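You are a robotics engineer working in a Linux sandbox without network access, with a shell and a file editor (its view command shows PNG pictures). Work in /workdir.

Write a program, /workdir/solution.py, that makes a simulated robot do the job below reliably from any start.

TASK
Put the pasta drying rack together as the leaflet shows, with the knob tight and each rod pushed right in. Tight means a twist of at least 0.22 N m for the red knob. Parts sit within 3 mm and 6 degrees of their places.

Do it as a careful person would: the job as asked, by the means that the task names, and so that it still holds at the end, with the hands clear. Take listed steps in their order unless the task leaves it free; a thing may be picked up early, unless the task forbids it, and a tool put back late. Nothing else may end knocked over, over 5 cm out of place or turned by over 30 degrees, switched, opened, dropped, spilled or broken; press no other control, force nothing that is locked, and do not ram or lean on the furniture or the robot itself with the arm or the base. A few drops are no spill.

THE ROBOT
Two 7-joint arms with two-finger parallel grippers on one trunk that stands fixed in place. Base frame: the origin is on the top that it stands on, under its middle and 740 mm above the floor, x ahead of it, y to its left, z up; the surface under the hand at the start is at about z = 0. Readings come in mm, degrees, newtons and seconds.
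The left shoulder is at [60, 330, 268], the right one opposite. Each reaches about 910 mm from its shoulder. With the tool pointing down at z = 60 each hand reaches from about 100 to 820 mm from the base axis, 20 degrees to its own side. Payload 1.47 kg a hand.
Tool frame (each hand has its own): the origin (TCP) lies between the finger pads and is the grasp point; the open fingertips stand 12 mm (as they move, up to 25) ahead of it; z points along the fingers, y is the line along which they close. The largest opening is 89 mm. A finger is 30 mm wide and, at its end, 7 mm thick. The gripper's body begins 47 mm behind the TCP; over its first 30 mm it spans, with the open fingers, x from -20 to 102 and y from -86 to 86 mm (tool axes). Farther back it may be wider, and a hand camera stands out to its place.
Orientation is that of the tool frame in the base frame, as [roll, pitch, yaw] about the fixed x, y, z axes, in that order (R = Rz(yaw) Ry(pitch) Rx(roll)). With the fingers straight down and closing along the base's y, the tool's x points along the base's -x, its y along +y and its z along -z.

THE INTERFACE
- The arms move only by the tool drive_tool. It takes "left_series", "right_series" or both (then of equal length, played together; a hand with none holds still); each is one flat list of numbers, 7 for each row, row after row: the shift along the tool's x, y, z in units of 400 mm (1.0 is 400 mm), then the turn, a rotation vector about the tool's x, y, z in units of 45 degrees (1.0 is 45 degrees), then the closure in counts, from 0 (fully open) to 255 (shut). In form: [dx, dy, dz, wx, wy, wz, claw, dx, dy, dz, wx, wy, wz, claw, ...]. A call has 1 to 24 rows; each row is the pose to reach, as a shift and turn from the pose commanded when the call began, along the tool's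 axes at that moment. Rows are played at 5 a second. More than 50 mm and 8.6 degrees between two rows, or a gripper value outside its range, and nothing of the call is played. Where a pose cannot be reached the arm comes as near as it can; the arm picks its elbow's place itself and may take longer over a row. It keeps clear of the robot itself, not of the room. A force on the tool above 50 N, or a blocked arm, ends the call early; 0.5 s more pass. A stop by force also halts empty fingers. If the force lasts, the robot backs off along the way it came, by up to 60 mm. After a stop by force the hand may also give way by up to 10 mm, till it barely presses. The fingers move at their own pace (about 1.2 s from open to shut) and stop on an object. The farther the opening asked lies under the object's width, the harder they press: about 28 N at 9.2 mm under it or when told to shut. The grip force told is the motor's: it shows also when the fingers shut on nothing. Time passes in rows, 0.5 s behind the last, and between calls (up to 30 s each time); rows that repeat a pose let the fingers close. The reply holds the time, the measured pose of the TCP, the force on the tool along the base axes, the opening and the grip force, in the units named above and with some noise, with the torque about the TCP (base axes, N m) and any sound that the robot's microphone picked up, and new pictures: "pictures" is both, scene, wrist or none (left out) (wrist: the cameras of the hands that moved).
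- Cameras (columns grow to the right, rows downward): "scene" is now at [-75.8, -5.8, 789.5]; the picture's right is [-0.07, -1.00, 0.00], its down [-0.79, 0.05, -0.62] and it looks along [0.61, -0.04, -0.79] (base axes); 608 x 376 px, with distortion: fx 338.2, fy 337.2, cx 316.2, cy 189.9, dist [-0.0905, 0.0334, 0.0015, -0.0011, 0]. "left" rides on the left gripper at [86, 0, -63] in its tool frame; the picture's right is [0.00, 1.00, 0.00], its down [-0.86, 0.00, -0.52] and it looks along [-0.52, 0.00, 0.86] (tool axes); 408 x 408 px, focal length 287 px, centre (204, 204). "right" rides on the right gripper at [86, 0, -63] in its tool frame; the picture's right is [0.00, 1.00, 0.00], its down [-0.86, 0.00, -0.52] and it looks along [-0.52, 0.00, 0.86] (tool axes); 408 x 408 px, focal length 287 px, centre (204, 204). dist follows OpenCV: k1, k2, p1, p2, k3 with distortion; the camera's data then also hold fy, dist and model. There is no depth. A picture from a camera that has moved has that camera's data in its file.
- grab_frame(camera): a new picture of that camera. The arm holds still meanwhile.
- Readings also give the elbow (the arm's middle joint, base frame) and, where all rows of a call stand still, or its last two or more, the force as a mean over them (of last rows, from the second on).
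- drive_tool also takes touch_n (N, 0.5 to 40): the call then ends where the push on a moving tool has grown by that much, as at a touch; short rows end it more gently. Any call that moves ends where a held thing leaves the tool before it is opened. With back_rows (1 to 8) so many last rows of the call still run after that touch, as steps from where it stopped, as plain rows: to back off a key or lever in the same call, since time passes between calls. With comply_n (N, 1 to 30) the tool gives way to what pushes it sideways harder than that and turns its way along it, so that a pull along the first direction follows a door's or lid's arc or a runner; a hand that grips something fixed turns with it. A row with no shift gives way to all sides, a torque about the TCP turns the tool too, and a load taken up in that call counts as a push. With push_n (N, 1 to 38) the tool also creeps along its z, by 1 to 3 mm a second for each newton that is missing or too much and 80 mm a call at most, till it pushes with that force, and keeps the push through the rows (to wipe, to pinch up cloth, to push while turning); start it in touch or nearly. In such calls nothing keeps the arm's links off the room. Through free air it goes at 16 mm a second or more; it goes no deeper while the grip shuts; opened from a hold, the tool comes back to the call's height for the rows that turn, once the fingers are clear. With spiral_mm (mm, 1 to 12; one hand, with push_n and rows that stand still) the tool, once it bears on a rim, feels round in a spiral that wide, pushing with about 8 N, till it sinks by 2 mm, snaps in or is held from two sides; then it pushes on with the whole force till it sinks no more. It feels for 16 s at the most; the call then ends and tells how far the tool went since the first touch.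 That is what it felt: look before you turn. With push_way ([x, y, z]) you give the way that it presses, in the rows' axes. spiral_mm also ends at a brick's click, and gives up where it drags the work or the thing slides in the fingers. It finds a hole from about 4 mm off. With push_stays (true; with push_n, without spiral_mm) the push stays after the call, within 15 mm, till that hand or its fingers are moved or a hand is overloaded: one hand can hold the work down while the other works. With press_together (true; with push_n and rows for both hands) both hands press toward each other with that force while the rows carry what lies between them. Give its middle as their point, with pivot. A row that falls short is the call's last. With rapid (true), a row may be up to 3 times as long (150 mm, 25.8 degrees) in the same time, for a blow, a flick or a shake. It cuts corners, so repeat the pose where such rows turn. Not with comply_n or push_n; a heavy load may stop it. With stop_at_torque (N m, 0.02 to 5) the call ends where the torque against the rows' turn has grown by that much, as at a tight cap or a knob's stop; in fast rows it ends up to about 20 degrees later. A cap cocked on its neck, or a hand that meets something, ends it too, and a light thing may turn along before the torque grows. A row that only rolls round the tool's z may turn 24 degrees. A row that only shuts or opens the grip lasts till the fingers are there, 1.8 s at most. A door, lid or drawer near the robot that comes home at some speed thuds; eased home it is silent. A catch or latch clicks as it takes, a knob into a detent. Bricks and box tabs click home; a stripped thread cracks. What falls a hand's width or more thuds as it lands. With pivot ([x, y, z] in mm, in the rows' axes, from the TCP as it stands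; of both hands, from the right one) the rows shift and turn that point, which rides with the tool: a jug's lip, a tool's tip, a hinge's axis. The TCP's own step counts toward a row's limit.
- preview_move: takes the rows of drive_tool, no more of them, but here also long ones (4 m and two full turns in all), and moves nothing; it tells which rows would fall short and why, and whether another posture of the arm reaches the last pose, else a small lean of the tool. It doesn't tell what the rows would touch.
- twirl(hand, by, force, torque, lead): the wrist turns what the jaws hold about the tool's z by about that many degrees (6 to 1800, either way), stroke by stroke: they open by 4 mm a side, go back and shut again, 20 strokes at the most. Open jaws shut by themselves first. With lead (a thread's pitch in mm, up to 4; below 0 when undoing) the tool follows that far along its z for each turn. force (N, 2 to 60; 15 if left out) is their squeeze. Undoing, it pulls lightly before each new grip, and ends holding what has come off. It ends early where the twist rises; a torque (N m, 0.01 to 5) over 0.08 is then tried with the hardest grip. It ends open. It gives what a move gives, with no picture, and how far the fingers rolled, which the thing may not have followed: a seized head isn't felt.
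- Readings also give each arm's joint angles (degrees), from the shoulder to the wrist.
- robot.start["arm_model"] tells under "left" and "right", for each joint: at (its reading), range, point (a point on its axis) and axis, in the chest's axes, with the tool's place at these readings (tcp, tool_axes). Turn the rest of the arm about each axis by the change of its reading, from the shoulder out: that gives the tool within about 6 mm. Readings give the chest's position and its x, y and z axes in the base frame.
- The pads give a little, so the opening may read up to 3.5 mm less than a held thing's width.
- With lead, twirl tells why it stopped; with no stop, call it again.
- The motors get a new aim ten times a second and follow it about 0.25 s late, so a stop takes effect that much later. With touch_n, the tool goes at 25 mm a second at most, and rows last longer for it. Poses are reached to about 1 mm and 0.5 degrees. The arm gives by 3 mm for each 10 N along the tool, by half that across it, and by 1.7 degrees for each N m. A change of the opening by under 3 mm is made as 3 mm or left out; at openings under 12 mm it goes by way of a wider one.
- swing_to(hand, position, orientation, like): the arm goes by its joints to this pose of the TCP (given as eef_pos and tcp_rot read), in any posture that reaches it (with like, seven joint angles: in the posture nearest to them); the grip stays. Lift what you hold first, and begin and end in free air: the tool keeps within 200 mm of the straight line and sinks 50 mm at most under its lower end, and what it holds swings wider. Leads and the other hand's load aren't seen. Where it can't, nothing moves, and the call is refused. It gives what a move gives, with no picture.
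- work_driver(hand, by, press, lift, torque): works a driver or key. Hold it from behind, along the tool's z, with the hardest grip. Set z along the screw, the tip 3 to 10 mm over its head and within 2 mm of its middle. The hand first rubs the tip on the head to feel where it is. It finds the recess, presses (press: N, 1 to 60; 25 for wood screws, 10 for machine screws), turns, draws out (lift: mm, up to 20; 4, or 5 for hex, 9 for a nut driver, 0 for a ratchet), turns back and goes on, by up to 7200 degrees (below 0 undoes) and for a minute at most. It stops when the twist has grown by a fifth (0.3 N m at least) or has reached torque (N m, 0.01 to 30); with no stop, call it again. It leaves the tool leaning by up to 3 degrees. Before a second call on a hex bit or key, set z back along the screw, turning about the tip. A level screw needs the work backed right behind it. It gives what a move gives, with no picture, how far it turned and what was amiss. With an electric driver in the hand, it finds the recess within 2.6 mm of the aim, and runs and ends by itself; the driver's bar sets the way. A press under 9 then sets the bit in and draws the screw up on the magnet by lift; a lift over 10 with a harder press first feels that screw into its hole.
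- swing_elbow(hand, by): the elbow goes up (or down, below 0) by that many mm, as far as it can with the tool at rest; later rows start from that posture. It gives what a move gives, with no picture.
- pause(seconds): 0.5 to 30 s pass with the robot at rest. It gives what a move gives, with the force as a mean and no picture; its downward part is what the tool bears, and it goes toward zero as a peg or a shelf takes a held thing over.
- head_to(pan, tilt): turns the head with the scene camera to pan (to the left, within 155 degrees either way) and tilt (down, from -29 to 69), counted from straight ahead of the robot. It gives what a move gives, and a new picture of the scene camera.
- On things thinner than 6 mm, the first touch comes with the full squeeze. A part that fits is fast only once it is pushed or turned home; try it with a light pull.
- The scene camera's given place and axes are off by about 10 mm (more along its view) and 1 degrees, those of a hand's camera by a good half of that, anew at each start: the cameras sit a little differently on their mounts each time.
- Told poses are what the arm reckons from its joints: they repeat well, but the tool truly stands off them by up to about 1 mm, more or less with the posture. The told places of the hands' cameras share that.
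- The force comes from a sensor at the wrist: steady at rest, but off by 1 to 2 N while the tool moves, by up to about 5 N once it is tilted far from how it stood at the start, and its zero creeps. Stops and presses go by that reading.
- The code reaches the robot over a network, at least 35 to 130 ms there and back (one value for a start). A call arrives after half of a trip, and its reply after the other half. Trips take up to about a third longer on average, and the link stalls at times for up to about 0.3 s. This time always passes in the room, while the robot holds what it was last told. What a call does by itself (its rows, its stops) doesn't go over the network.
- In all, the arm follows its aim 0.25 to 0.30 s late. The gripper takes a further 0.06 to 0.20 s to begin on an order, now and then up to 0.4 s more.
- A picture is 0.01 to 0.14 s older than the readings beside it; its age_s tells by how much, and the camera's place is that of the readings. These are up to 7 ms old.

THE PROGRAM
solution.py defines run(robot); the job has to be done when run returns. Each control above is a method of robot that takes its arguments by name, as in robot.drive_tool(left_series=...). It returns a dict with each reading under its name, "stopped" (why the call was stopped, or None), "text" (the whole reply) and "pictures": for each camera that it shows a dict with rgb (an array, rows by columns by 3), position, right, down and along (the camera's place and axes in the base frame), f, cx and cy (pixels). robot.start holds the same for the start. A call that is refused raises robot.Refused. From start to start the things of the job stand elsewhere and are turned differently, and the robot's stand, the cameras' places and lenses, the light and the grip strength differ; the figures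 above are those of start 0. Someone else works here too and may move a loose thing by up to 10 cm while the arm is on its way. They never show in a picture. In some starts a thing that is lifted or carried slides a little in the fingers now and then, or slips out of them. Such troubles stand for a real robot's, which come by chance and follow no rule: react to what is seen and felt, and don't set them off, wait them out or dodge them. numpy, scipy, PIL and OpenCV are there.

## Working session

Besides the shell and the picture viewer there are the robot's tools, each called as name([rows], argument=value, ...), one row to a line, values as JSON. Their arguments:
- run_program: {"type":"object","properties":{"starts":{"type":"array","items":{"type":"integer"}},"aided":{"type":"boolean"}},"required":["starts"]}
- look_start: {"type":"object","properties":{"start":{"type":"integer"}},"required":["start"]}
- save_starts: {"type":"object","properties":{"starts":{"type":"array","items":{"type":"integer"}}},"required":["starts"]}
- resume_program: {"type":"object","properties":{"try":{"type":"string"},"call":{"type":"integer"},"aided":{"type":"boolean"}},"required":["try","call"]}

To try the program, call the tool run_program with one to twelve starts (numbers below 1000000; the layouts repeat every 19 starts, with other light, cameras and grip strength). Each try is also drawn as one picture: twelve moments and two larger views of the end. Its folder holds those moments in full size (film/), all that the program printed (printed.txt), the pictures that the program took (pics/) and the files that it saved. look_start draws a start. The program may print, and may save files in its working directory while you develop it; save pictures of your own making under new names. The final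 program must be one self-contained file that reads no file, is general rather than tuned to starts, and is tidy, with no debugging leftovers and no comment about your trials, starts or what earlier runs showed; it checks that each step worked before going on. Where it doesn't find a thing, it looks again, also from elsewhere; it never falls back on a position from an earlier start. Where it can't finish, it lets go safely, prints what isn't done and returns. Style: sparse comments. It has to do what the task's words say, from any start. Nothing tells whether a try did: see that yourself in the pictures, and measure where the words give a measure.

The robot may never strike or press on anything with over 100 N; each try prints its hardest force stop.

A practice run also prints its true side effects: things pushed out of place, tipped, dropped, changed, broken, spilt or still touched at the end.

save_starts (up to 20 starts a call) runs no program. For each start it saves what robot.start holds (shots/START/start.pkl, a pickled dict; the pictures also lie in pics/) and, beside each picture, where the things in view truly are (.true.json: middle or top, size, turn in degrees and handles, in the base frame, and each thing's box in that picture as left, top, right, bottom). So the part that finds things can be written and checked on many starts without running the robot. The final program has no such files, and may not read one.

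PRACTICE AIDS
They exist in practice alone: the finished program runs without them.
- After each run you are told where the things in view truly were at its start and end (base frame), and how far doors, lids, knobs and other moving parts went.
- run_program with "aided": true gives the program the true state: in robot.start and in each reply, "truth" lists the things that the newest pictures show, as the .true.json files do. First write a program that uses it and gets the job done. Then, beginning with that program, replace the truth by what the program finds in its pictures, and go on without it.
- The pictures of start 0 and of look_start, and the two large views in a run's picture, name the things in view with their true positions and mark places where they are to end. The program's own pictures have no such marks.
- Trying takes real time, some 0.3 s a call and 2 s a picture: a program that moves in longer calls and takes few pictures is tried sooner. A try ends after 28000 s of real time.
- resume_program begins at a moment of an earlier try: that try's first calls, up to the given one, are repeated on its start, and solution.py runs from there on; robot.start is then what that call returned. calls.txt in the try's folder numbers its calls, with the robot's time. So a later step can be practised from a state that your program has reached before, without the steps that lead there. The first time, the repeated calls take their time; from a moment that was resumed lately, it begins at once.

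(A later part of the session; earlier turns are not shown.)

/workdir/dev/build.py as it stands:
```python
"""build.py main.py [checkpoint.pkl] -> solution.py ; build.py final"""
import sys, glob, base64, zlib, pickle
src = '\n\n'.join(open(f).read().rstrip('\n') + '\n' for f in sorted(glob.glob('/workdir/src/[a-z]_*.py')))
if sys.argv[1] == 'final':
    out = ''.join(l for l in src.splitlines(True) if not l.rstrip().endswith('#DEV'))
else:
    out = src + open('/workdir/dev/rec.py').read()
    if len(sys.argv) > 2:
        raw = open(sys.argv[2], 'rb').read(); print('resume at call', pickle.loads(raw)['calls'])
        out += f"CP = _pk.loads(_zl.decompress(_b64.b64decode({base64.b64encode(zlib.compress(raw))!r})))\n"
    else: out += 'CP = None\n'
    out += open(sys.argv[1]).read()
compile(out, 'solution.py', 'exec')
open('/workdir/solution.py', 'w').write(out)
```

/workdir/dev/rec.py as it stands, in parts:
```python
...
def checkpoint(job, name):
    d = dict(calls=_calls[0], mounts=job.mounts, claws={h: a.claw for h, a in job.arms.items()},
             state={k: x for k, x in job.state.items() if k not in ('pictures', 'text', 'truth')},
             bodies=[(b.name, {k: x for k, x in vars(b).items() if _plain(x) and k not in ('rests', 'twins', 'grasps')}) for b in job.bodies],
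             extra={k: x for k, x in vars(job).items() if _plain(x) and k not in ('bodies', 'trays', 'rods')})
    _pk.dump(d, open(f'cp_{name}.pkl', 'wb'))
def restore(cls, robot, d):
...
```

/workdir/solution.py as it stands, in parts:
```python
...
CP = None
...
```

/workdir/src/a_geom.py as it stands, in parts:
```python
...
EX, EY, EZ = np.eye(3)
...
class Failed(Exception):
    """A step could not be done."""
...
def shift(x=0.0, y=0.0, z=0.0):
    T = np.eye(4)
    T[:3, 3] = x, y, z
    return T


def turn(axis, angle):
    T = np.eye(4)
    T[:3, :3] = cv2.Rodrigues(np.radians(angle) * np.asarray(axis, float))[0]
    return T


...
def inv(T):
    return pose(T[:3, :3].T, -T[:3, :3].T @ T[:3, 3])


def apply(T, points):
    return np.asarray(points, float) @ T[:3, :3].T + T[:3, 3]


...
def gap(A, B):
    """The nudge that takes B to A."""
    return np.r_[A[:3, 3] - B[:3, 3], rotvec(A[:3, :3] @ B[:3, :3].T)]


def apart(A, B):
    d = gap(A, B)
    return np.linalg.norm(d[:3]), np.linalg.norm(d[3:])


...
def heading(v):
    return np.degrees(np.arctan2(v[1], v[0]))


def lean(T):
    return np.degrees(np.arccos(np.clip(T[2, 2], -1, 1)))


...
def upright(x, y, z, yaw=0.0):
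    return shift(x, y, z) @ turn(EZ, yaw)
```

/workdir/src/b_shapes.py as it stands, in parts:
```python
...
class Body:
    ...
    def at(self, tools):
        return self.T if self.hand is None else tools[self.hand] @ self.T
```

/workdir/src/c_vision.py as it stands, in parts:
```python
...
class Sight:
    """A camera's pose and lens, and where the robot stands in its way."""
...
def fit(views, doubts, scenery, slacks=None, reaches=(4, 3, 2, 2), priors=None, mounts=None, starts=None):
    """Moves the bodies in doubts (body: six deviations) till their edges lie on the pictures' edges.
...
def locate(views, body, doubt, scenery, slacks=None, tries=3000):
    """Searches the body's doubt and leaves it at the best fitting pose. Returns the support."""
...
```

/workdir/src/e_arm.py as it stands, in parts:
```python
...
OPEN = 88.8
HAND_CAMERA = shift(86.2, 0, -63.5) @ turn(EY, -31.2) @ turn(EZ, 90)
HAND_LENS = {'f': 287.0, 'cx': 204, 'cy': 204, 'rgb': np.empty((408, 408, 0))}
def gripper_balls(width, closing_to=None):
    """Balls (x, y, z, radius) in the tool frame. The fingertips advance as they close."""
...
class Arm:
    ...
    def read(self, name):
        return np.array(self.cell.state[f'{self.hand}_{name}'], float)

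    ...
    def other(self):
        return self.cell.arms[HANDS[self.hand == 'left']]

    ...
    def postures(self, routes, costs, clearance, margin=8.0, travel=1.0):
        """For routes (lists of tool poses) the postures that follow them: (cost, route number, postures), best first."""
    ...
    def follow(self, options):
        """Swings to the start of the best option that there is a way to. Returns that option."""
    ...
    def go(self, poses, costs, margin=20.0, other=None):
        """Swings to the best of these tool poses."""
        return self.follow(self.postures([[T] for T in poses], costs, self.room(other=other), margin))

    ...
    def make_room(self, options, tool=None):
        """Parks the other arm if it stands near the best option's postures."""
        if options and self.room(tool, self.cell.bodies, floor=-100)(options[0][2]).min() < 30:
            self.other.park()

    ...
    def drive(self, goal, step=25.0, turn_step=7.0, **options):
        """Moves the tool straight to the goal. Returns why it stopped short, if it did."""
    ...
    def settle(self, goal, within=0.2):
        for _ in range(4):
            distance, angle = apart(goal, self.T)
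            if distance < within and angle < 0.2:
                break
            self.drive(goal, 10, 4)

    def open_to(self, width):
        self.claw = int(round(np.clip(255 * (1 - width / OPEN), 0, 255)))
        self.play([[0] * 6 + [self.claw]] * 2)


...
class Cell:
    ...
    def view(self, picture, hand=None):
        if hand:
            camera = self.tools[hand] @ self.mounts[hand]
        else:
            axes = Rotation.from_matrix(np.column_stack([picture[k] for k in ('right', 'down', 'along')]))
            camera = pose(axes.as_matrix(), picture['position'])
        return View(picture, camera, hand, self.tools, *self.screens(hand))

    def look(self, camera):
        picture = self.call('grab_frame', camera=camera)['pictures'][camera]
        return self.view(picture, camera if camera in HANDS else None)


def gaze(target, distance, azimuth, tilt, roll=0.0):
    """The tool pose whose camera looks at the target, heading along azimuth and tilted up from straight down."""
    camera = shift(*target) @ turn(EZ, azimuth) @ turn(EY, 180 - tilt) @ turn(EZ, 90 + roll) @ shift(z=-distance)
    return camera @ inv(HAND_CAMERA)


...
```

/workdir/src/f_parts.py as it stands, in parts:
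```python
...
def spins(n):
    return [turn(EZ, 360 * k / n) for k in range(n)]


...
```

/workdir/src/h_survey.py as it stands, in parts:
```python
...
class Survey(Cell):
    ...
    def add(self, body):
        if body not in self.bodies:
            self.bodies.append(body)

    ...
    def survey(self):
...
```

run_program(starts=[2,9,13], aided=true)

```text
start 2: the program ran to its end; ended at 52 s after 29 calls; force stops 0; side effects: none; picture: runs/009_start2/film.png
truly, at the start (base frame, mm): notched foot middle [548.0, 68.0, 12.0], turned -8.0 degrees; arched foot middle [388.0, -280.0, 22.0], turned 90.0 degrees; rack post middle [464.0, -261.0, 35.0], turned -180.0 degrees; pale hub middle [553.0, -385.0, 29.0], turned 90.0 degrees; drying rod middle [654.0, 342.0, 27.0], turned 7.0 degrees; drying rod middle [616.0, 338.0, 27.0], turned 7.0 degrees; drying rod middle [578.0, 333.0, 27.0], turned 7.0 degrees; drying rod middle [541.0, 329.0, 27.0], turned 7.0 degrees; red collar middle [656.0, -388.0, 18.0], turned 136.0 degrees; dark hub middle [553.0, -275.0, 29.0], turned 90.0 degrees; drying rod middle [503.0, 324.0, 27.0], turned 7.0 degrees; drying rod middle [465.0, 320.0, 27.0], turned 7.0 degrees; drying rod middle [427.0, 315.0, 27.0], turned 7.0 degrees; drying rod middle [390.0, 311.0, 27.0], turned 7.0 degrees; brass washer middle [638.0, -320.0, 19.0], turned 90.0 degrees; red knob middle [663.0, -199.0, 26.0], turned -129.0 degrees
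truly, at the end (base frame, mm): notched foot middle [548.0, 68.0, 12.0], turned -8.0 degrees; arched foot middle [388.0, -280.0, 22.0], turned 90.0 degrees; rack post middle [464.0, -261.0, 35.0], turned -180.0 degrees; pale hub middle [553.0, -385.0, 29.0], turned 90.0 degrees; drying rod middle [654.0, 342.0, 27.0], turned 7.0 degrees; drying rod middle [616.0, 338.0, 27.0], turned 7.0 degrees; drying rod middle [578.0, 333.0, 27.0], turned 7.0 degrees; drying rod middle [541.0, 329.0, 27.0], turned 7.0 degrees; red collar middle [656.0, -388.0, 18.0], turned 136.0 degrees; dark hub middle [553.0, -275.0, 29.0], turned 90.0 degrees; drying rod middle [503.0, 324.0, 27.0], turned 7.0 degrees; drying rod middle [465.0, 320.0, 27.0], turned 7.0 degrees; drying rod middle [427.0, 315.0, 27.0], turned 7.0 degrees; drying rod middle [390.0, 311.0, 27.0], turned 7.0 degrees; brass washer middle [638.0, -320.0, 19.0], turned 90.0 degrees; red knob middle [663.0, -199.0, 26.0], turned -129.0 degrees
leaflet 0.71 [294.71 -25.15  -0.12]
calibration [np.float64(0.78), np.float64(0.79), np.float64(0.72), np.float64(0.63), np.float64(0.79), np.float64(0.64)]
slots [np.float64(0.33), np.float64(0.75), np.float64(0.8), np.float64(0.77), np.float64(0.8), np.float64(0.74), np.float64(0.76), np.float64(0.76), np.float64(0.75), np.float64(0.43)]
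arched foot 0.85 | post 0.82 | pale hub 0.79 | dark hub 0.82 | collar 0.87 | washer 0.84 | knob 0.8 | 
time 61 51.5 29
notched foot [547.4  67.3  11.5] 0; arched foot [ 387.4 -280.8   21.9] 0; post [ 463.2 -262.6   34.8] 90; pale hub [ 552.8 -386.1   29. ] 0; dark hub [ 552.7 -275.9   28.9] 0; collar [ 655.8 -389.    17.6] 1; washer [ 637.9 -321.    19. ] 1; knob [ 663.1 -199.6   25.3] 0; rod 1 [652.8 342.5  28.1] 90; rod 2 [615.  337.7  27.9] 90; rod 3 [577.4 333.   27.9] 90; rod 4 [539.8 328.4  27.8] 90; rod 5 [502.1 323.9  28. ] 90; rod 6 [464.4 319.2  27.8] 90; rod 7 [427.  314.3  27.7] 90; rod 8 [389.7 309.8  28.2] 90;

start 9: the program ran to its end; ended at 48 s after 29 calls; force stops 0; side effects: none; picture: runs/009_start9/film.png
truly, at the start (base frame, mm): notched foot middle [538.0, 7.0, 12.0], turned 152.0 degrees; arched foot middle [388.0, -280.0, 22.0], turned 90.0 degrees; rack post middle [464.0, -261.0, 35.0], turned -180.0 degrees; pale hub middle [558.0, -402.0, 29.0], turned -99.0 degrees; drying rod middle [643.0, 295.0, 27.0], turned -3.0 degrees; drying rod middle [605.0, 296.0, 27.0], turned -3.0 degrees; drying rod middle [567.0, 298.0, 27.0], turned -3.0 degrees; drying rod middle [529.0, 300.0, 27.0], turned -3.0 degrees; red collar middle [683.0, -125.0, 16.0], turned -99.0 degrees; dark hub middle [553.0, -275.0, 29.0], turned 90.0 degrees; drying rod middle [491.0, 302.0, 27.0], turned -3.0 degrees; drying rod middle [453.0, 303.0, 27.0], turned -3.0 degrees; drying rod middle [415.0, 305.0, 27.0], turned -3.0 degrees; drying rod middle [377.0, 307.0, 27.0], turned -3.0 degrees; brass washer middle [638.0, -320.0, 19.0], turned 90.0 degrees; red knob middle [642.0, -259.0, 26.0], turned 39.0 degrees
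truly, at the end (base frame, mm): notched foot middle [538.0, 7.0, 12.0], turned 152.0 degrees; arched foot middle [388.0, -280.0, 22.0], turned 90.0 degrees; rack post middle [464.0, -261.0, 35.0], turned -180.0 degrees; pale hub middle [558.0, -402.0, 29.0], turned -99.0 degrees; drying rod middle [643.0, 295.0, 27.0], turned -3.0 degrees; drying rod middle [605.0, 296.0, 27.0], turned -3.0 degrees; drying rod middle [567.0, 298.0, 27.0], turned -3.0 degrees; drying rod middle [529.0, 300.0, 27.0], turned -3.0 degrees; red collar middle [683.0, -125.0, 16.0], turned -99.0 degrees; dark hub middle [553.0, -275.0, 29.0], turned 90.0 degrees; drying rod middle [491.0, 302.0, 27.0], turned -3.0 degrees; drying rod middle [453.0, 303.0, 27.0], turned -3.0 degrees; drying rod middle [415.0, 305.0, 27.0], turned -3.0 degrees; drying rod middle [377.0, 307.0, 27.0], turned -3.0 degrees; brass washer middle [638.0, -320.0, 19.0], turned 90.0 degrees; red knob middle [642.0, -259.0, 26.0], turned 39.0 degrees
leaflet 0.77 [310.29 -40.72   0.13]
calibration [np.float64(0.77), np.float64(0.78), np.float64(0.66), np.float64(0.74), np.float64(0.72), np.float64(0.66)]
slots [np.float64(0.32), np.float64(0.7), np.float64(0.75), np.float64(0.77), np.float64(0.76), np.float64(0.74), np.float64(0.75), np.float64(0.73), np.float64(0.74), np.float64(0.47)]
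arched foot 0.87 | post 0.78 | pale hub 0.78 | dark hub 0.83 | collar 0.73 | washer 0.88 | knob 0.76 | 
time 69 47.9 29
notched foot [538.5   7.   11.2] 0; arched foot [ 387.9 -280.6   21.5] 0; post [ 463.5 -262.5   34.4] 90; pale hub [ 558.1 -402.8   28.6] 0; dark hub [ 553.1 -275.6   28.5] 0; collar [ 683.3 -126.3   15.3] 37; washer [ 638.2 -320.8   18.7] 0; knob [ 642.4 -259.9   25.7] 1; rod 1 [643.8 294.1  26.9] 90; rod 2 [605.9 296.1  26.9] 90; rod 3 [568.  298.   26.9] 90; rod 4 [529.7 299.8  26.9] 90; rod 5 [491.7 301.8  26.9] 90; rod 6 [453.7 303.7  26.9] 90; rod 7 [415.7 305.4  26.9] 90; rod 8 [377.5 307.1  27. ] 90;

start 13: the program ran to its end; ended at 47 s after 28 calls; force stops 0; side effects: none; picture: runs/009_start13/film.png
truly, at the start (base frame, mm): notched foot middle [465.0, -29.0, 12.0], turned -112.0 degrees; arched foot middle [614.0, -348.0, 22.0], turned 135.0 degrees; rack post middle [654.0, -281.0, 35.0], turned -135.0 degrees; pale hub middle [875.0, -304.0, 29.0], turned 1.0 degrees; drying rod middle [381.0, 229.0, 27.0], turned 45.0 degrees; drying rod middle [354.0, 202.0, 27.0], turned 45.0 degrees; drying rod middle [327.0, 175.0, 27.0], turned 45.0 degrees; drying rod middle [300.0, 148.0, 27.0], turned 45.0 degrees; red collar middle [686.0, -3.0, 14.0], turned -87.0 degrees; dark hub middle [727.0, -228.0, 29.0], turned 135.0 degrees; drying rod middle [273.0, 122.0, 27.0], turned 45.0 degrees; drying rod middle [246.0, 95.0, 27.0], turned 45.0 degrees; drying rod middle [219.0, 68.0, 27.0], turned 45.0 degrees; drying rod middle [192.0, 41.0, 27.0], turned 45.0 degrees; brass washer middle [819.0, -199.0, 19.0], turned 135.0 degrees; red knob middle [755.0, -136.0, 26.0], turned 135.0 degrees
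truly, at the end (base frame, mm): notched foot middle [465.0, -29.0, 12.0], turned -112.0 degrees; arched foot middle [614.0, -348.0, 22.0], turned 135.0 degrees; rack post middle [654.0, -281.0, 35.0], turned -135.0 degrees; pale hub middle [875.0, -304.0, 29.0], turned 1.0 degrees; drying rod middle [381.0, 229.0, 27.0], turned 45.0 degrees; drying rod middle [354.0, 202.0, 27.0], turned 45.0 degrees; drying rod middle [327.0, 175.0, 27.0], turned 45.0 degrees; drying rod middle [300.0, 148.0, 27.0], turned 45.0 degrees; red collar middle [686.0, -3.0, 14.0], turned -87.0 degrees; dark hub middle [727.0, -228.0, 29.0], turned 135.0 degrees; drying rod middle [273.0, 122.0, 27.0], turned 45.0 degrees; drying rod middle [246.0, 95.0, 27.0], turned 45.0 degrees; drying rod middle [219.0, 68.0, 27.0], turned 45.0 degrees; drying rod middle [192.0, 41.0, 27.0], turned 45.0 degrees; brass washer middle [819.0, -199.0, 19.0], turned 135.0 degrees; red knob middle [755.0, -136.0, 26.0], turned 135.0 degrees
leaflet 0.88 [ 314.76 -193.87    0.23]
calibration [np.float64(0.79), np.float64(0.84), np.float64(0.73), np.float64(0.75), np.float64(0.77), np.float64(0.68)]
slots [np.float64(0.53), np.float64(0.76), np.float64(0.8), np.float64(0.79), np.float64(0.79), np.float64(0.76), np.float64(0.75), np.float64(0.68), np.float64(0.65), np.float64(0.53)]
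arched foot 0.85 | post 0.77 | pale hub 0.83 | dark hub 0.84 | collar 0.8 | washer 0.88 | knob 0.91 | 
time 70 46.5 28
notched foot [464.  -28.9  12. ] 0; arched foot [ 613.9 -348.    21.8] 0; post [ 654.6 -281.6   34.8] 90; pale hub [ 876.3 -303.9   28.4] 0; dark hub [ 727.1 -227.4   28.8] 0; collar [686.1  -2.8  14.1] 24; washer [ 819.2 -199.    18.7] 1; knob [ 755.3 -135.3   25.6] 1; rod 1 [380.6 228.6  27.1] 90; rod 2 [353.5 201.8  27.5] 90; rod 3 [326.4 175.1  27.5] 90; rod 4 [299.6 148.1  27.4] 90; rod 5 [272.3 121.3  27.5] 90; rod 6 [245.3  94.6  27.4] 90; rod 7 [218.5  67.5  27.4] 90; rod 8 [191.7  40.8  27.4] 90;
```

```bash
cd /workdir
cat > src/i_handle.py <<'EOF'
# ---------------------------------------------------------------- taking and placing

HOVER = 65.0
IN_HAND = (1.5, 0.5, 1.5, 1.0, 2.5, 1.5)


class Lost(Exception):
    """A part has left the fingers, or isn't where it was."""


class Handler(Survey):
    """Takes parts and sets them where they belong."""

    def reach_costs(self, arm, part, grasps, seats, rise):
        """For each grasp, the least cost of holding the part at one of the seats and above it."""
        tools = [seat @ g.T for g in grasps for seat in seats]
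        room = arm.room(gripper_balls(grasps[0].width + 8, grasps[0].width), [part], [])
        costs = np.full(len(grasps), np.inf)
        for cost, k, _ in arm.postures([[shift(z=rise) @ T, T] for T in tools], np.zeros(len(tools)), room, 1.0, 0)[::-1]:
            costs[k // len(seats)] = cost
        return costs

    def ways_to_take(self, arm, part, seats, rise):
        """Options (cost, grasp, postures) for taking the part so that it can be brought to a seat."""
        ways = []
        for kind in {(g.opening, g.width) for g in part.grasps}:
            grasps = [g for g in part.grasps if (g.opening, g.width) == kind and (part.T @ g.T)[2, 2] < -0.3]
            if not grasps:
                continue
            routes = [[T @ shift(z=-HOVER), T, shift(z=40) @ T] for T in (part.T @ g.T for g in grasps)]
            options = arm.postures(routes, [g.cost for g in grasps], arm.room(gripper_balls(*kind), [part], []), 1.0, 0.5)
            numbers = list(dict.fromkeys(k for _, k, _ in options))[:40]
            if numbers:
                later = dict(zip(numbers, self.reach_costs(arm, part, [grasps[k] for k in numbers], seats, rise)))
                ways += [(cost + later[k], grasps[k], track) for cost, k, track in options if later.get(k, np.inf) < np.inf]
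        return sorted(ways, key=lambda way: way[0])

    def check_hold(self, arm):
        part = arm.load
        if abs(arm.width - part.held_width + 1.5) > 4:
            part.T, part.hand = part.at(self.tools), None
            raise Lost(part)

    def take(self, part, seats, rise, arms=None):
        """Picks the part up. Returns the arm that holds it."""
        ways = {arm: self.ways_to_take(arm, part, seats, rise) for arm in arms or self.arms.values()}
        arm = min(ways, key=lambda a: ways[a][0][0] if ways[a] else np.inf)
        if not ways[arm]:
            raise Failed(f'the {part.name} cannot be reached')
        arm.make_room(ways[arm])
        arm.open_to(ways[arm][0][1].opening)
        cost, grasp, _ = arm.follow(ways[arm])
        arm.open_to(grasp.opening)
        before = part.T  #DEV
        score = locate([self.look(arm.hand)], part, (1.5, 1.5, 0.6, 1, 1, 2), self.bodies, tries=600)
        print(f'take {part.name}: {arm.hand} cost {cost:.1f} w{grasp.width} tilt {180 - lean(arm.T):.0f} seen {score:.2f}', gap(part.T, before))  #DEV
        if score < 0.5:
            raise Lost(part)
        goal = part.T @ grasp.T
        arm.drive(goal @ shift(z=-45))
        arm.settle(goal @ shift(z=-45), 0.4)
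        if arm.drive(goal, 5, touch_n=5):
            print('touched on the way', gap(arm.T, goal))  #DEV
            arm.drive(goal @ shift(z=-HOVER))
            raise Lost(part)
        arm.open_to(0)
        part.T, part.hand, part.held_width = inv(arm.T) @ part.T, arm.hand, grasp.width
        self.check_hold(arm)
        arm.drive(shift(z=40) @ arm.T, 10)
        self.check_hold(arm)
        before = part.T  #DEV
        score = locate([self.look(arm.hand)], part, IN_HAND, self.bodies, tries=1000)
        print(f' width {arm.width} in hand {score:.2f}', gap(part.T, before), 'force', arm.force)  #DEV
        return arm

    def bring(self, arm, seats, high, low):
        """Carries the part to above the seat that suits the arm best. Returns that seat's number and the postures."""
        part = arm.load
        routes = [[shift(z=z) @ seat @ inv(part.T) for z in (high, low)] for seat in seats]
        room = arm.room(gripper_balls(arm.width + 8, arm.width), other=[])
        options = arm.postures(routes, np.zeros(len(routes)), room, -1.0)
        arm.make_room(options)
        _, k, track = arm.follow(options)
        self.check_hold(arm)
        return k, track

    def watch(self, arm, spot, bodies, track):
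        """Brings this arm's camera to where it sees the bodies best round the spot, from across the other's view."""
        own = heading(spot - (arm.other.T @ HAND_CAMERA)[:3, 3])
        screens, balls = self.screens(arm.hand)
        poses, costs = [], []
        for azimuth in range(0, 360, 20):
            for tilt in (45, 60, 75):
                T = gaze(spot, 200, azimuth, tilt)
                if np.linalg.norm((T @ shift(z=-250))[:3, 3] - arm.chain.shoulder) < 720:
                    sight = Sight(HAND_LENS, T @ HAND_CAMERA, arm.hand, self.tools, screens, balls)
                    edges = [sight.edges(body, self.bodies) for body in bodies]
                    seen = [weights[np.linalg.norm(points - spot, axis=1) < 60].sum() for points, _, weights, _ in edges]
                    poses.append(T)
                    costs.append(3 * np.cos(np.radians(azimuth - own)) ** 2 - 2 * np.log(np.add(seen, 2)).sum())
        arm.open_to(OPEN)
        _, k, _ = arm.go(poses, costs, 12, [*track, track.mean(0)])
        print(f' watch from {heading(spot - (poses[k] @ HAND_CAMERA)[:3, 3]):.0f} (own {own:.0f}) tilt {180 - lean(poses[k] @ HAND_CAMERA):.0f}')  #DEV

    def measure(self, arm, base, doubt, hunting=False):
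        """Both cameras on the held part and its base. Returns the supports of the two."""
        part, views = arm.load, [self.look(arm.hand), self.look(arm.other.hand)]
        slacks = [(0.25, 0.08), (1.0, 0.15)]
        before = part.T, base.T  #DEV
        if hunting:
            locate(views, part, IN_HAND, self.bodies, slacks, 1000)
            locate(views, base, doubt, self.bodies, slacks, 1000)
        found = fit(views, {part: IN_HAND, base: doubt}, self.bodies, slacks, (3, 2, 2))
        print(f' v{views[0].number} part {found[part]:.2f}', gap(part.T, before[0]), f'base {found[base]:.2f}', gap(base.T, before[1]))  #DEV
        return found[part], found[base]

    def release(self, arm, up=45.0):
        part = arm.load
        part.T, part.hand = part.at(self.tools), None
        arm.open_to(min(arm.width + 12, OPEN))
        arm.drive(shift(z=up) @ arm.T, 10, touch_n=8)

    def mate(self, part, base, seat, entry, doubt, drop=0.0):
        """Sets the part on its base from above; it begins to engage `entry` over its seat."""
        seats = [seat @ twin for twin in part.twins]
        arm = self.take(part, [shift(z=drop) @ base.T @ s for s in seats], entry + 40 - drop)
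        k, track = self.bring(arm, [base.T @ s for s in seats], entry + 40, drop)

        def tool_at(height):
            return base.T @ shift(z=height) @ seats[k] @ inv(part.T)

        self.watch(arm.other, apply(base.T @ seat, (0, 0, entry + 8)), [part, base], track)
        self.measure(arm, base, doubt, True)
        for _ in range(3):
            arm.settle(tool_at(entry + 4))
            self.measure(arm, base, doubt)
            if apart(tool_at(entry + 4), arm.T)[0] < 0.4:
                break
        arm.settle(tool_at(entry + 4))
        stopped = arm.drive(tool_at(drop - 1.5), 2, touch_n=4)
        print(' down', stopped, gap(arm.T, tool_at(0)), arm.force)  #DEV
        self.release(arm)
        before = part.T  #DEV
        part.T = base.T @ seats[k]
        views = [self.look(arm.hand), self.look(arm.other.hand)]
        found = fit(views, {part: (1, 1, 3, 2, 2, 3), base: doubt}, self.bodies, [(0.5, 0.1), (1, 0.15)])
        print(f' v{views[0].number} after {found[part]:.2f} {found[base]:.2f}', gap(inv(base.T) @ part.T, seats[k]), 'base lean', round(lean(base.T), 1))  #DEV
EOF
cat > dev/m2.py <<'EOF'
def run(robot):
    if CP: job = restore(Handler, robot, CP)
    else:
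        job = Handler(robot); job.survey(); checkpoint(job, 'survey')
    P = job.parts
    foot, arch, post = P['notched foot'], P['arched foot'], P['post']
    site = upright(490, 45, 0, 45)
    seats = [site @ s for s in spins(4)]
    arm = job.take(foot, seats, 40)
    k, _ = job.bring(arm, seats, 40, 0)
    print(arm.drive(shift(z=-2) @ seats[k] @ inv(foot.T), 4, touch_n=4), gap(foot.at(job.tools), seats[k]))
    job.release(arm)
    checkpoint(job, 'site')
    flat = (2, 2, 0.5, 0.1, 0.1, 1.5)
    job.mate(arch, foot, turn(EZ, 90), 12, flat)
    checkpoint(job, 'arch')
    job.mate(post, arch, shift(z=1), 23, flat)
    checkpoint(job, 'post')
EOF
python3 dev/build.py dev/m2.py runs/009_start2/cp_survey.pkl; tail -3 runs/009_start2/calls.txt | cut -c1-200
```

```text
resume at call 29
27 48.5 s grab_frame
28 51.5 s swing_to
29 51.6 s grab_frame
```

resume_program(try="runs/009_start2", call=29, aided=true)

```text
start 2: the program crashed; ended at 98 s after 33 calls; force stops 0; side effects: pr foot is still touched; picture: runs/010_start2/film.png
truly, at the start (base frame, mm): notched foot middle [548.0, 68.0, 12.0], turned -8.0 degrees; arched foot middle [388.0, -280.0, 22.0], turned 90.0 degrees; rack post middle [464.0, -261.0, 35.0], turned -180.0 degrees; pale hub middle [553.0, -385.0, 29.0], turned 90.0 degrees; drying rod middle [654.0, 342.0, 27.0], turned 7.0 degrees; drying rod middle [616.0, 338.0, 27.0], turned 7.0 degrees; drying rod middle [578.0, 333.0, 27.0], turned 7.0 degrees; drying rod middle [541.0, 329.0, 27.0], turned 7.0 degrees; red collar middle [656.0, -388.0, 18.0], turned 136.0 degrees; dark hub middle [553.0, -275.0, 29.0], turned 90.0 degrees; drying rod middle [503.0, 324.0, 27.0], turned 7.0 degrees; drying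 rod middle [465.0, 320.0, 27.0], turned 7.0 degrees; drying rod middle [427.0, 315.0, 27.0], turned 7.0 degrees; drying rod middle [390.0, 311.0, 27.0], turned 7.0 degrees; brass washer middle [638.0, -320.0, 19.0], turned 90.0 degrees; red knob middle [663.0, -199.0, 26.0], turned -129.0 degrees
truly, at the end (base frame, mm): notched foot middle [491.0, 45.0, 12.0], turned -45.0 degrees; arched foot middle [491.0, 45.0, 64.0], turned 45.0 degrees; rack post middle [464.0, -261.0, 35.0], turned -180.0 degrees; pale hub middle [553.0, -385.0, 29.0], turned 90.0 degrees; drying rod middle [654.0, 342.0, 27.0], turned 7.0 degrees; drying rod middle [616.0, 338.0, 27.0], turned 7.0 degrees; drying rod middle [578.0, 333.0, 27.0], turned 7.0 degrees; drying rod middle [541.0, 329.0, 27.0], turned 7.0 degrees; red collar middle [656.0, -388.0, 18.0], turned 136.0 degrees; dark hub middle [553.0, -275.0, 29.0], turned 90.0 degrees; drying rod middle [503.0, 324.0, 27.0], turned 7.0 degrees; drying rod middle [465.0, 320.0, 27.0], turned 7.0 degrees; drying rod middle [427.0, 315.0, 27.0], turned 7.0 degrees; drying rod middle [390.0, 311.0, 27.0], turned 7.0 degrees; brass washer middle [638.0, -320.0, 19.0], turned 90.0 degrees; red knob middle [663.0, -199.0, 26.0], turned -129.0 degrees
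take notched foot: left cost 2.5 w44 tilt 0 seen 0.78 [-0.03  0.2  -0.2  -0.18  0.13  0.05]
 width 44.0 in hand 0.70 [-0.02  0.22 -0.41 -0.02 -0.06  0.12] force [ 0.3  0.2 -1.5]
stopped in row 11 (left hand): the force on the tool changed by as much as was asked; the commanded pose now lies on the row's line, as far along as the tool got [ 0.88  0.21 -0.14  0.1  -0.12  0.08]
take arched foot: left cost 2.3 w44 tilt 0 seen 0.84 [ 0.38  1.04 -0.22  0.28  0.04 -0.02]
 width 44.0 in hand 0.70 [-0.08  0.04 -0.2   0.28  0.16 -0.03] force [ 0.2 -0.1 -1.3]
Traceback (most recent call last):
  File "solution.py", line 1606, in run
    job.mate(arch, foot, turn(EZ, 90), 12, flat)
    ~~~~~~~~^^^^^^^^^^^^^^^^^^^^^^^^^^^^^^^^^^^^
  File "solution.py", line 1530, in mate
    self.watch(arm.other, apply(base.T @ seat, (0, 0, entry + 8)), [part, base], track)
    ~~~~~~~~~~^^^^^^^^^^^^^^^^^^^^^^^^^^^^^^^^^^^^^^^^^^^^^^^^^^^^^^^^^^^^^^^^^^^^^^^^^
  File "solution.py", line 1500, in watch
    _, k, _ = arm.go(poses, costs, 12, [*track, track.mean(0)])
              ~~~~~~^^^^^^^^^^^^^^^^^^^^^^^^^^^^^^^^^^^^^^^^^^^
  File "solution.py", line 986, in go
    return self.follow(self.postures([[T] for T in poses], costs, self.room(other=other), margin))
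           ~~~~~~~~~~~^^^^^^^^^^^^^^^^^^^^^^^^^^^^^^^^^^^^^^^^^^^^^^^^^^^^^^^^^^^^^^^^^^^^^^^^^^^^
  File "solution.py", line 982, in follow
    raise Failed(f'the {self.hand} arm finds no way')
<run_path>.Failed: the right arm finds no way
```

```bash
cd /workdir && ls runs/010_start2 runs/010_start2/film | head -60 | tr '\n' ' '; tail -25 runs/010_start2/log.txt | cut -c1-260
```

```text
runs/010_start2: calls.txt cp_site.pkl film film.png log.txt pics printed.txt solution.py v000.pkl v001.pkl v002.pkl v003.pkl  runs/010_start2/film: 00_0s.png 01_5s.png 02_18s.png 03_27s.png 04_42s.png 05_48s.png 06_59s.png 07_65s.png 08_77s.png 09_83s.png 10_94s.png 11_98s.png head pan, tilt: [0.1, 56.9]
62 drive_tool {} v4
t: 98.3
left_eef_pos: [521.1, 75.8, 79.7]
left_tcp_rot: [179.7, 0.0, -135.1]
left_contact_force: [0.1, 0.1, -1.3]
left_mean force: [0.06, 0.15, -1.41]
left_ft_torque: [0.03, -0.03, -0.01]
left_width: 44.0
left_finger_force: 27.3
left_joint angles: [37.8, 22.3, -9.5, 114.1, 5.0, 44.3, -109.8]
left_elbow: [190.9, 239.0, 520.1]
right_eef_pos: [539.8, -330.3, 303.4]
right_tcp_rot: [-179.9, -23.2, -1.4]
right_contact_force: [-0.2, -0.2, 0.1]
right_mean force: [-0.07, -0.18, 0.15]
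right_ft_torque: [0.03, -0.01, 0.02]
right_width: 88.8
right_finger_force: 0.2
right_joint angles: [21.0, -17.5, -19.1, 129.5, -9.7, 44.2, 8.6]
right_elbow: [28.1, -361.0, 562.0]
right joints allow a turn about the tool's z of: [180.0, -220.0]
chest position: [-0.0, -0.0, 268.0]
chest axes: [[1.0, 0.0, 0.0], [0.0, 1.0, 0.0], [0.0, 0.0, 1.0]]
head pan, tilt: [0.1, 56.9]
```

View /workdir/runs/010_start2/film.png

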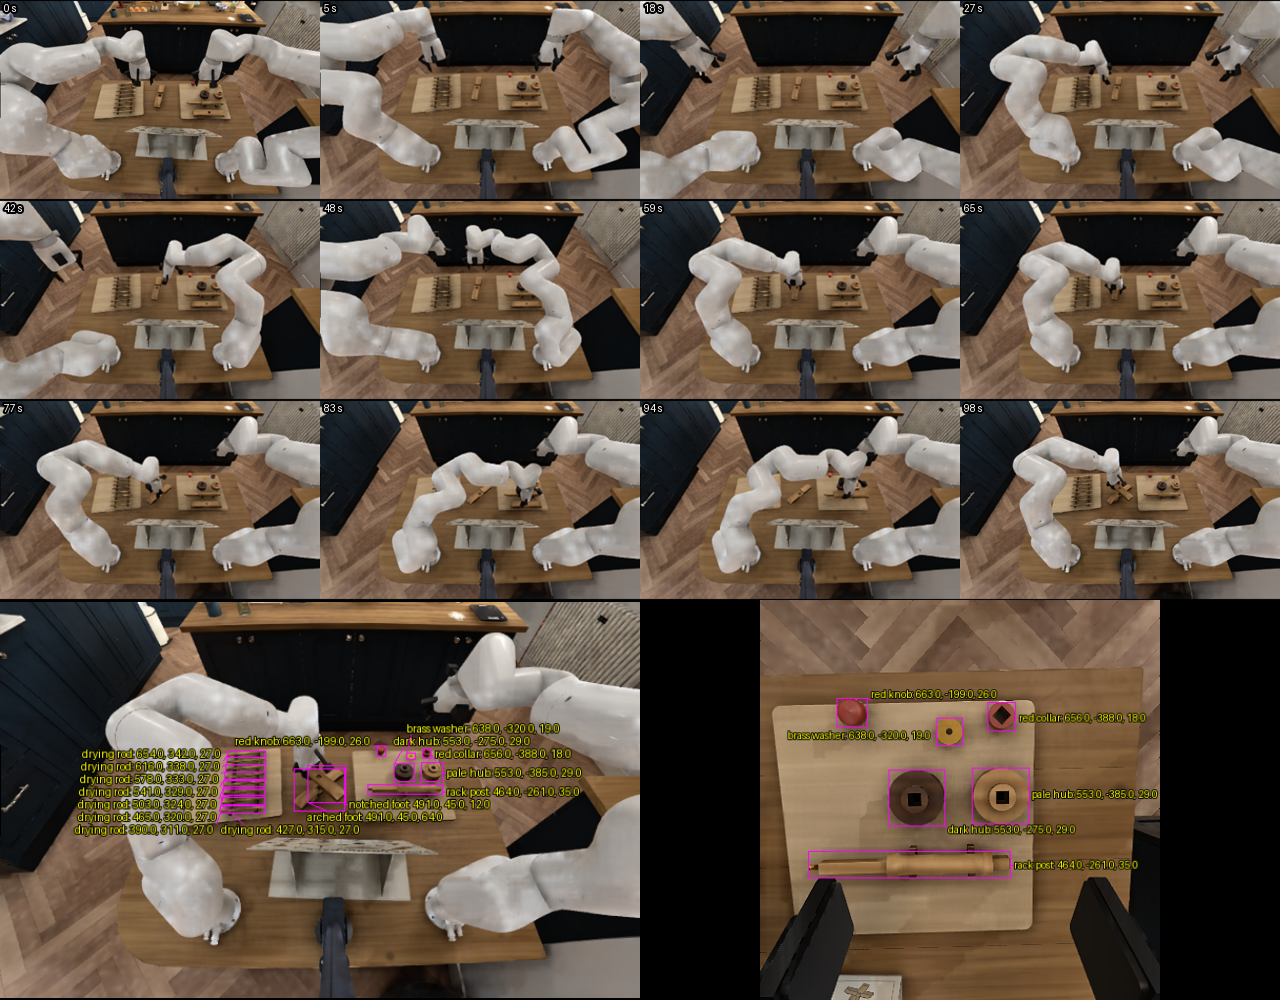

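```bash
cd /workdir && python3 - <<'EOF'
s=open('src/i_handle.py').read()
old=s[s.index("        poses, costs = [], []\n        for azimuth in range(0, 360, 20)"):s.index("        print(f' watch from")]
new='''        ways = [(d, a, t, roll) for d in (190, 250) for a in range(0, 360, 20) for t in (30, 45, 60, 75) for roll in (0, 180)]
        poses = [gaze(spot, *way) for way in ways]
        arm.open_to(OPEN)
        options = arm.postures([[T] for T in poses], np.zeros(len(ways)), arm.room(other=[*track, track.mean(0)]), 10, 0.3)
        worth = {}
        for k in {k for _, k, _ in options}:
            distance, azimuth, tilt, _ = ways[k]
            sight = Sight(HAND_LENS, poses[k] @ HAND_CAMERA, arm.hand, self.tools, screens, balls)
            edges = [sight.edges(body, self.bodies) for body in bodies]
            seen = [weights[np.linalg.norm(points - spot, axis=1) < 60].sum() for points, _, weights, _ in edges]
            worth[k] = 2 * np.log(np.add(seen, 2)).sum() - 3 * np.cos(np.radians(azimuth - own)) ** 2 - distance / 60 + tilt / 30
        _, k, _ = arm.follow(sorted(options, key=lambda option: option[0] - worth[option[1]]))
'''
s=s.replace(old,new)
s=s.replace("""print(f' watch from {heading(spot - (poses[k] @ HAND_CAMERA)[:3, 3]):.0f} (own {own:.0f}) tilt {180 - lean(poses[k] @ HAND_CAMERA):.0f}')  #DEV""","print(f' watch {ways[k]} (own {own:.0f})')  #DEV")
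s=s.replace("arm = min(ways, key=lambda a: ways[a][0][0] if ways[a] else np.inf)","arm = min(ways, key=lambda a: ways[a][0][0] + np.linalg.norm(a.chain.shoulder - part.T[:3, 3]) / 100 if ways[a] else np.inf)")
open('src/i_handle.py','w').write(s)
EOF
cat >> dev/rec.py <<'EOF'
def guarded(job, f):
    try: f()
    except Exception:
        checkpoint(job, 'crash'); raise
EOF
cat > dev/m2.py <<'EOF'
def run(robot):
    if CP: job = restore(Handler, robot, CP)
    else:
        job = Handler(robot); job.survey(); checkpoint(job, 'survey')
    P = job.parts
    foot, arch, post = P['notched foot'], P['arched foot'], P['post']
    def main():
        flat = (2, 2, 0.5, 0.1, 0.1, 1.5)
        job.mate(arch, foot, turn(EZ, 90), 12, flat)
        checkpoint(job, 'arch')
        job.mate(post, arch, shift(z=1), 23, flat)
        checkpoint(job, 'post')
    guarded(job, main)
EOF
python3 dev/build.py dev/m2.py runs/010_start2/cp_site.pkl; head -3 runs/010_start2/calls.txt; tail -2 runs/010_start2/calls.txt
```

```text
resume at call 46
1 1.1 s head_to
2 3.8 s swing_to
3 3.9 s grab_frame
61 97.0 s swing_to
62 98.3 s drive_tool
```

resume_program(try="runs/010_start2", call=46, aided=true)

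```text
start 2: the program ran to its end; ended at 188 s after 90 calls; force stops 0; side effects: none; picture: runs/011_start2/film.png
truly, at the start (base frame, mm): notched foot middle [548.0, 68.0, 12.0], turned -8.0 degrees; arched foot middle [388.0, -280.0, 22.0], turned 90.0 degrees; rack post middle [464.0, -261.0, 35.0], turned -180.0 degrees; pale hub middle [553.0, -385.0, 29.0], turned 90.0 degrees; drying rod middle [654.0, 342.0, 27.0], turned 7.0 degrees; drying rod middle [616.0, 338.0, 27.0], turned 7.0 degrees; drying rod middle [578.0, 333.0, 27.0], turned 7.0 degrees; drying rod middle [541.0, 329.0, 27.0], turned 7.0 degrees; red collar middle [656.0, -388.0, 18.0], turned 136.0 degrees; dark hub middle [553.0, -275.0, 29.0], turned 90.0 degrees; drying rod middle [503.0, 324.0, 27.0], turned 7.0 degrees; drying rod middle [465.0, 320.0, 27.0], turned 7.0 degrees; drying rod middle [427.0, 315.0, 27.0], turned 7.0 degrees; drying rod middle [390.0, 311.0, 27.0], turned 7.0 degrees; brass washer middle [638.0, -320.0, 19.0], turned 90.0 degrees; red knob middle [663.0, -199.0, 26.0], turned -129.0 degrees
truly, at the end (base frame, mm): notched foot middle [491.0, 46.0, 12.0], turned -44.0 degrees; arched foot middle [491.0, 46.0, 12.0], turned -134.0 degrees; rack post middle [491.0, 46.0, 135.0], turned -42.0 degrees; pale hub middle [553.0, -385.0, 29.0], turned 90.0 degrees; drying rod middle [578.0, 333.0, 27.0], turned 7.0 degrees; drying rod middle [541.0, 329.0, 27.0], turned 7.0 degrees; red collar middle [656.0, -388.0, 18.0], turned 136.0 degrees; dark hub middle [553.0, -275.0, 29.0], turned 90.0 degrees; drying rod middle [503.0, 324.0, 27.0], turned 7.0 degrees; drying rod middle [465.0, 320.0, 27.0], turned 7.0 degrees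; drying rod middle [427.0, 315.0, 27.0], turned 7.0 degrees; drying rod middle [390.0, 311.0, 27.0], turned 7.0 degrees; brass washer middle [638.0, -320.0, 19.0], turned 90.0 degrees; red knob middle [663.0, -199.0, 26.0], turned -129.0 degrees; rod board middle [518.0, 366.0, 14.0], turned 97.0 degrees; pasta rack leaflet middle [187.0, -22.0, 133.0], turned 88.0 degrees
take arched foot: right cost 2.5 w44 tilt 0 seen 0.86 [-0.24  0.48 -0.07  0.15  0.06 -0.05]
 width 44.0 in hand 0.71 [-0.02  0.21 -0.25  0.34  0.08 -0.33] force [-0.4 -0.3 -1.5]
 watch (250, 300, 60, 0) (own -134)
 v2 part 0.79 [ 0.38  0.35 -0.15 -0.17  0.04  0.12] base 0.86 [-0.03 -0.93 -0.13 -0.03  0.06  0.14]
 v4 part 0.82 [-0.32 -0.02  0.17  0.02 -0.07 -0.07] base 0.83 [ 0.06 -0.34 -0.15 -0.02  0.01  0.03]
 v6 part 0.83 [ 0.01  0.04  0.05 -0.09 -0.01  0.02] base 0.83 [ 0.2  -0.5  -0.04 -0.02  0.    0.23]
 v8 part 0.83 [ 0.13 -0.   -0.13  0.04  0.04  0.02] base 0.85 [-0.4   0.26 -0.17 -0.03  0.01  0.06]
 down stopped in row 9 (right hand): the force on the tool changed by as much as was asked; the commanded pose now lies on the row's line, as far along as the tool got [-0.17  0.68  0.87  0.01  0.16  0.12] [-0.1 -0.2  0.6]
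 v10 after 0.84 0.85 [ 0.35  0.03  0.19  0.15 -0.16  0.2 ] base lean 0.0
take post: right cost 1.5 w15.2 tilt 35 seen 0.70 [-0.26  1.11 -0.06  0.28  0.66 -0.1 ]
 width 16.0 in hand 0.69 [ 0.5   3.24 -0.43 -0.87 -0.06 -0.6 ] force [-0.4  0.2 -1.1]
 watch (190, 240, 75, 0) (own -40)
 v14 part 0.75 [-1.59 -3.32  0.09 -0.24 -0.22  1.08] base 0.82 [-0.85 -0.25 -0.04 -0.05  0.09 -0.13]
 v16 part 0.80 [ 0.15  0.29  0.45 -0.19  0.12  0.05] base 0.79 [ 0.33  0.16  0.07  0.01 -0.04  0.11]
 v18 part 0.77 [-0.17 -0.18 -0.34 -0.16 -0.11  0.16] base 0.79 [ 0.    0.12 -0.22  0.   -0.02 -0.01]
 down stopped in row 15 (right hand): the force on the tool changed by as much as was asked; the commanded pose now lies on the row's line, as far along as the tool got [ 0.13  0.04  0.72  0.04 -0.25  0.4 ] [-0.3 -0.2  0.5]
 v20 after 0.77 0.78 [-0.02  0.03  0.18  0.23  0.2   1.85] base lean 0.2
```

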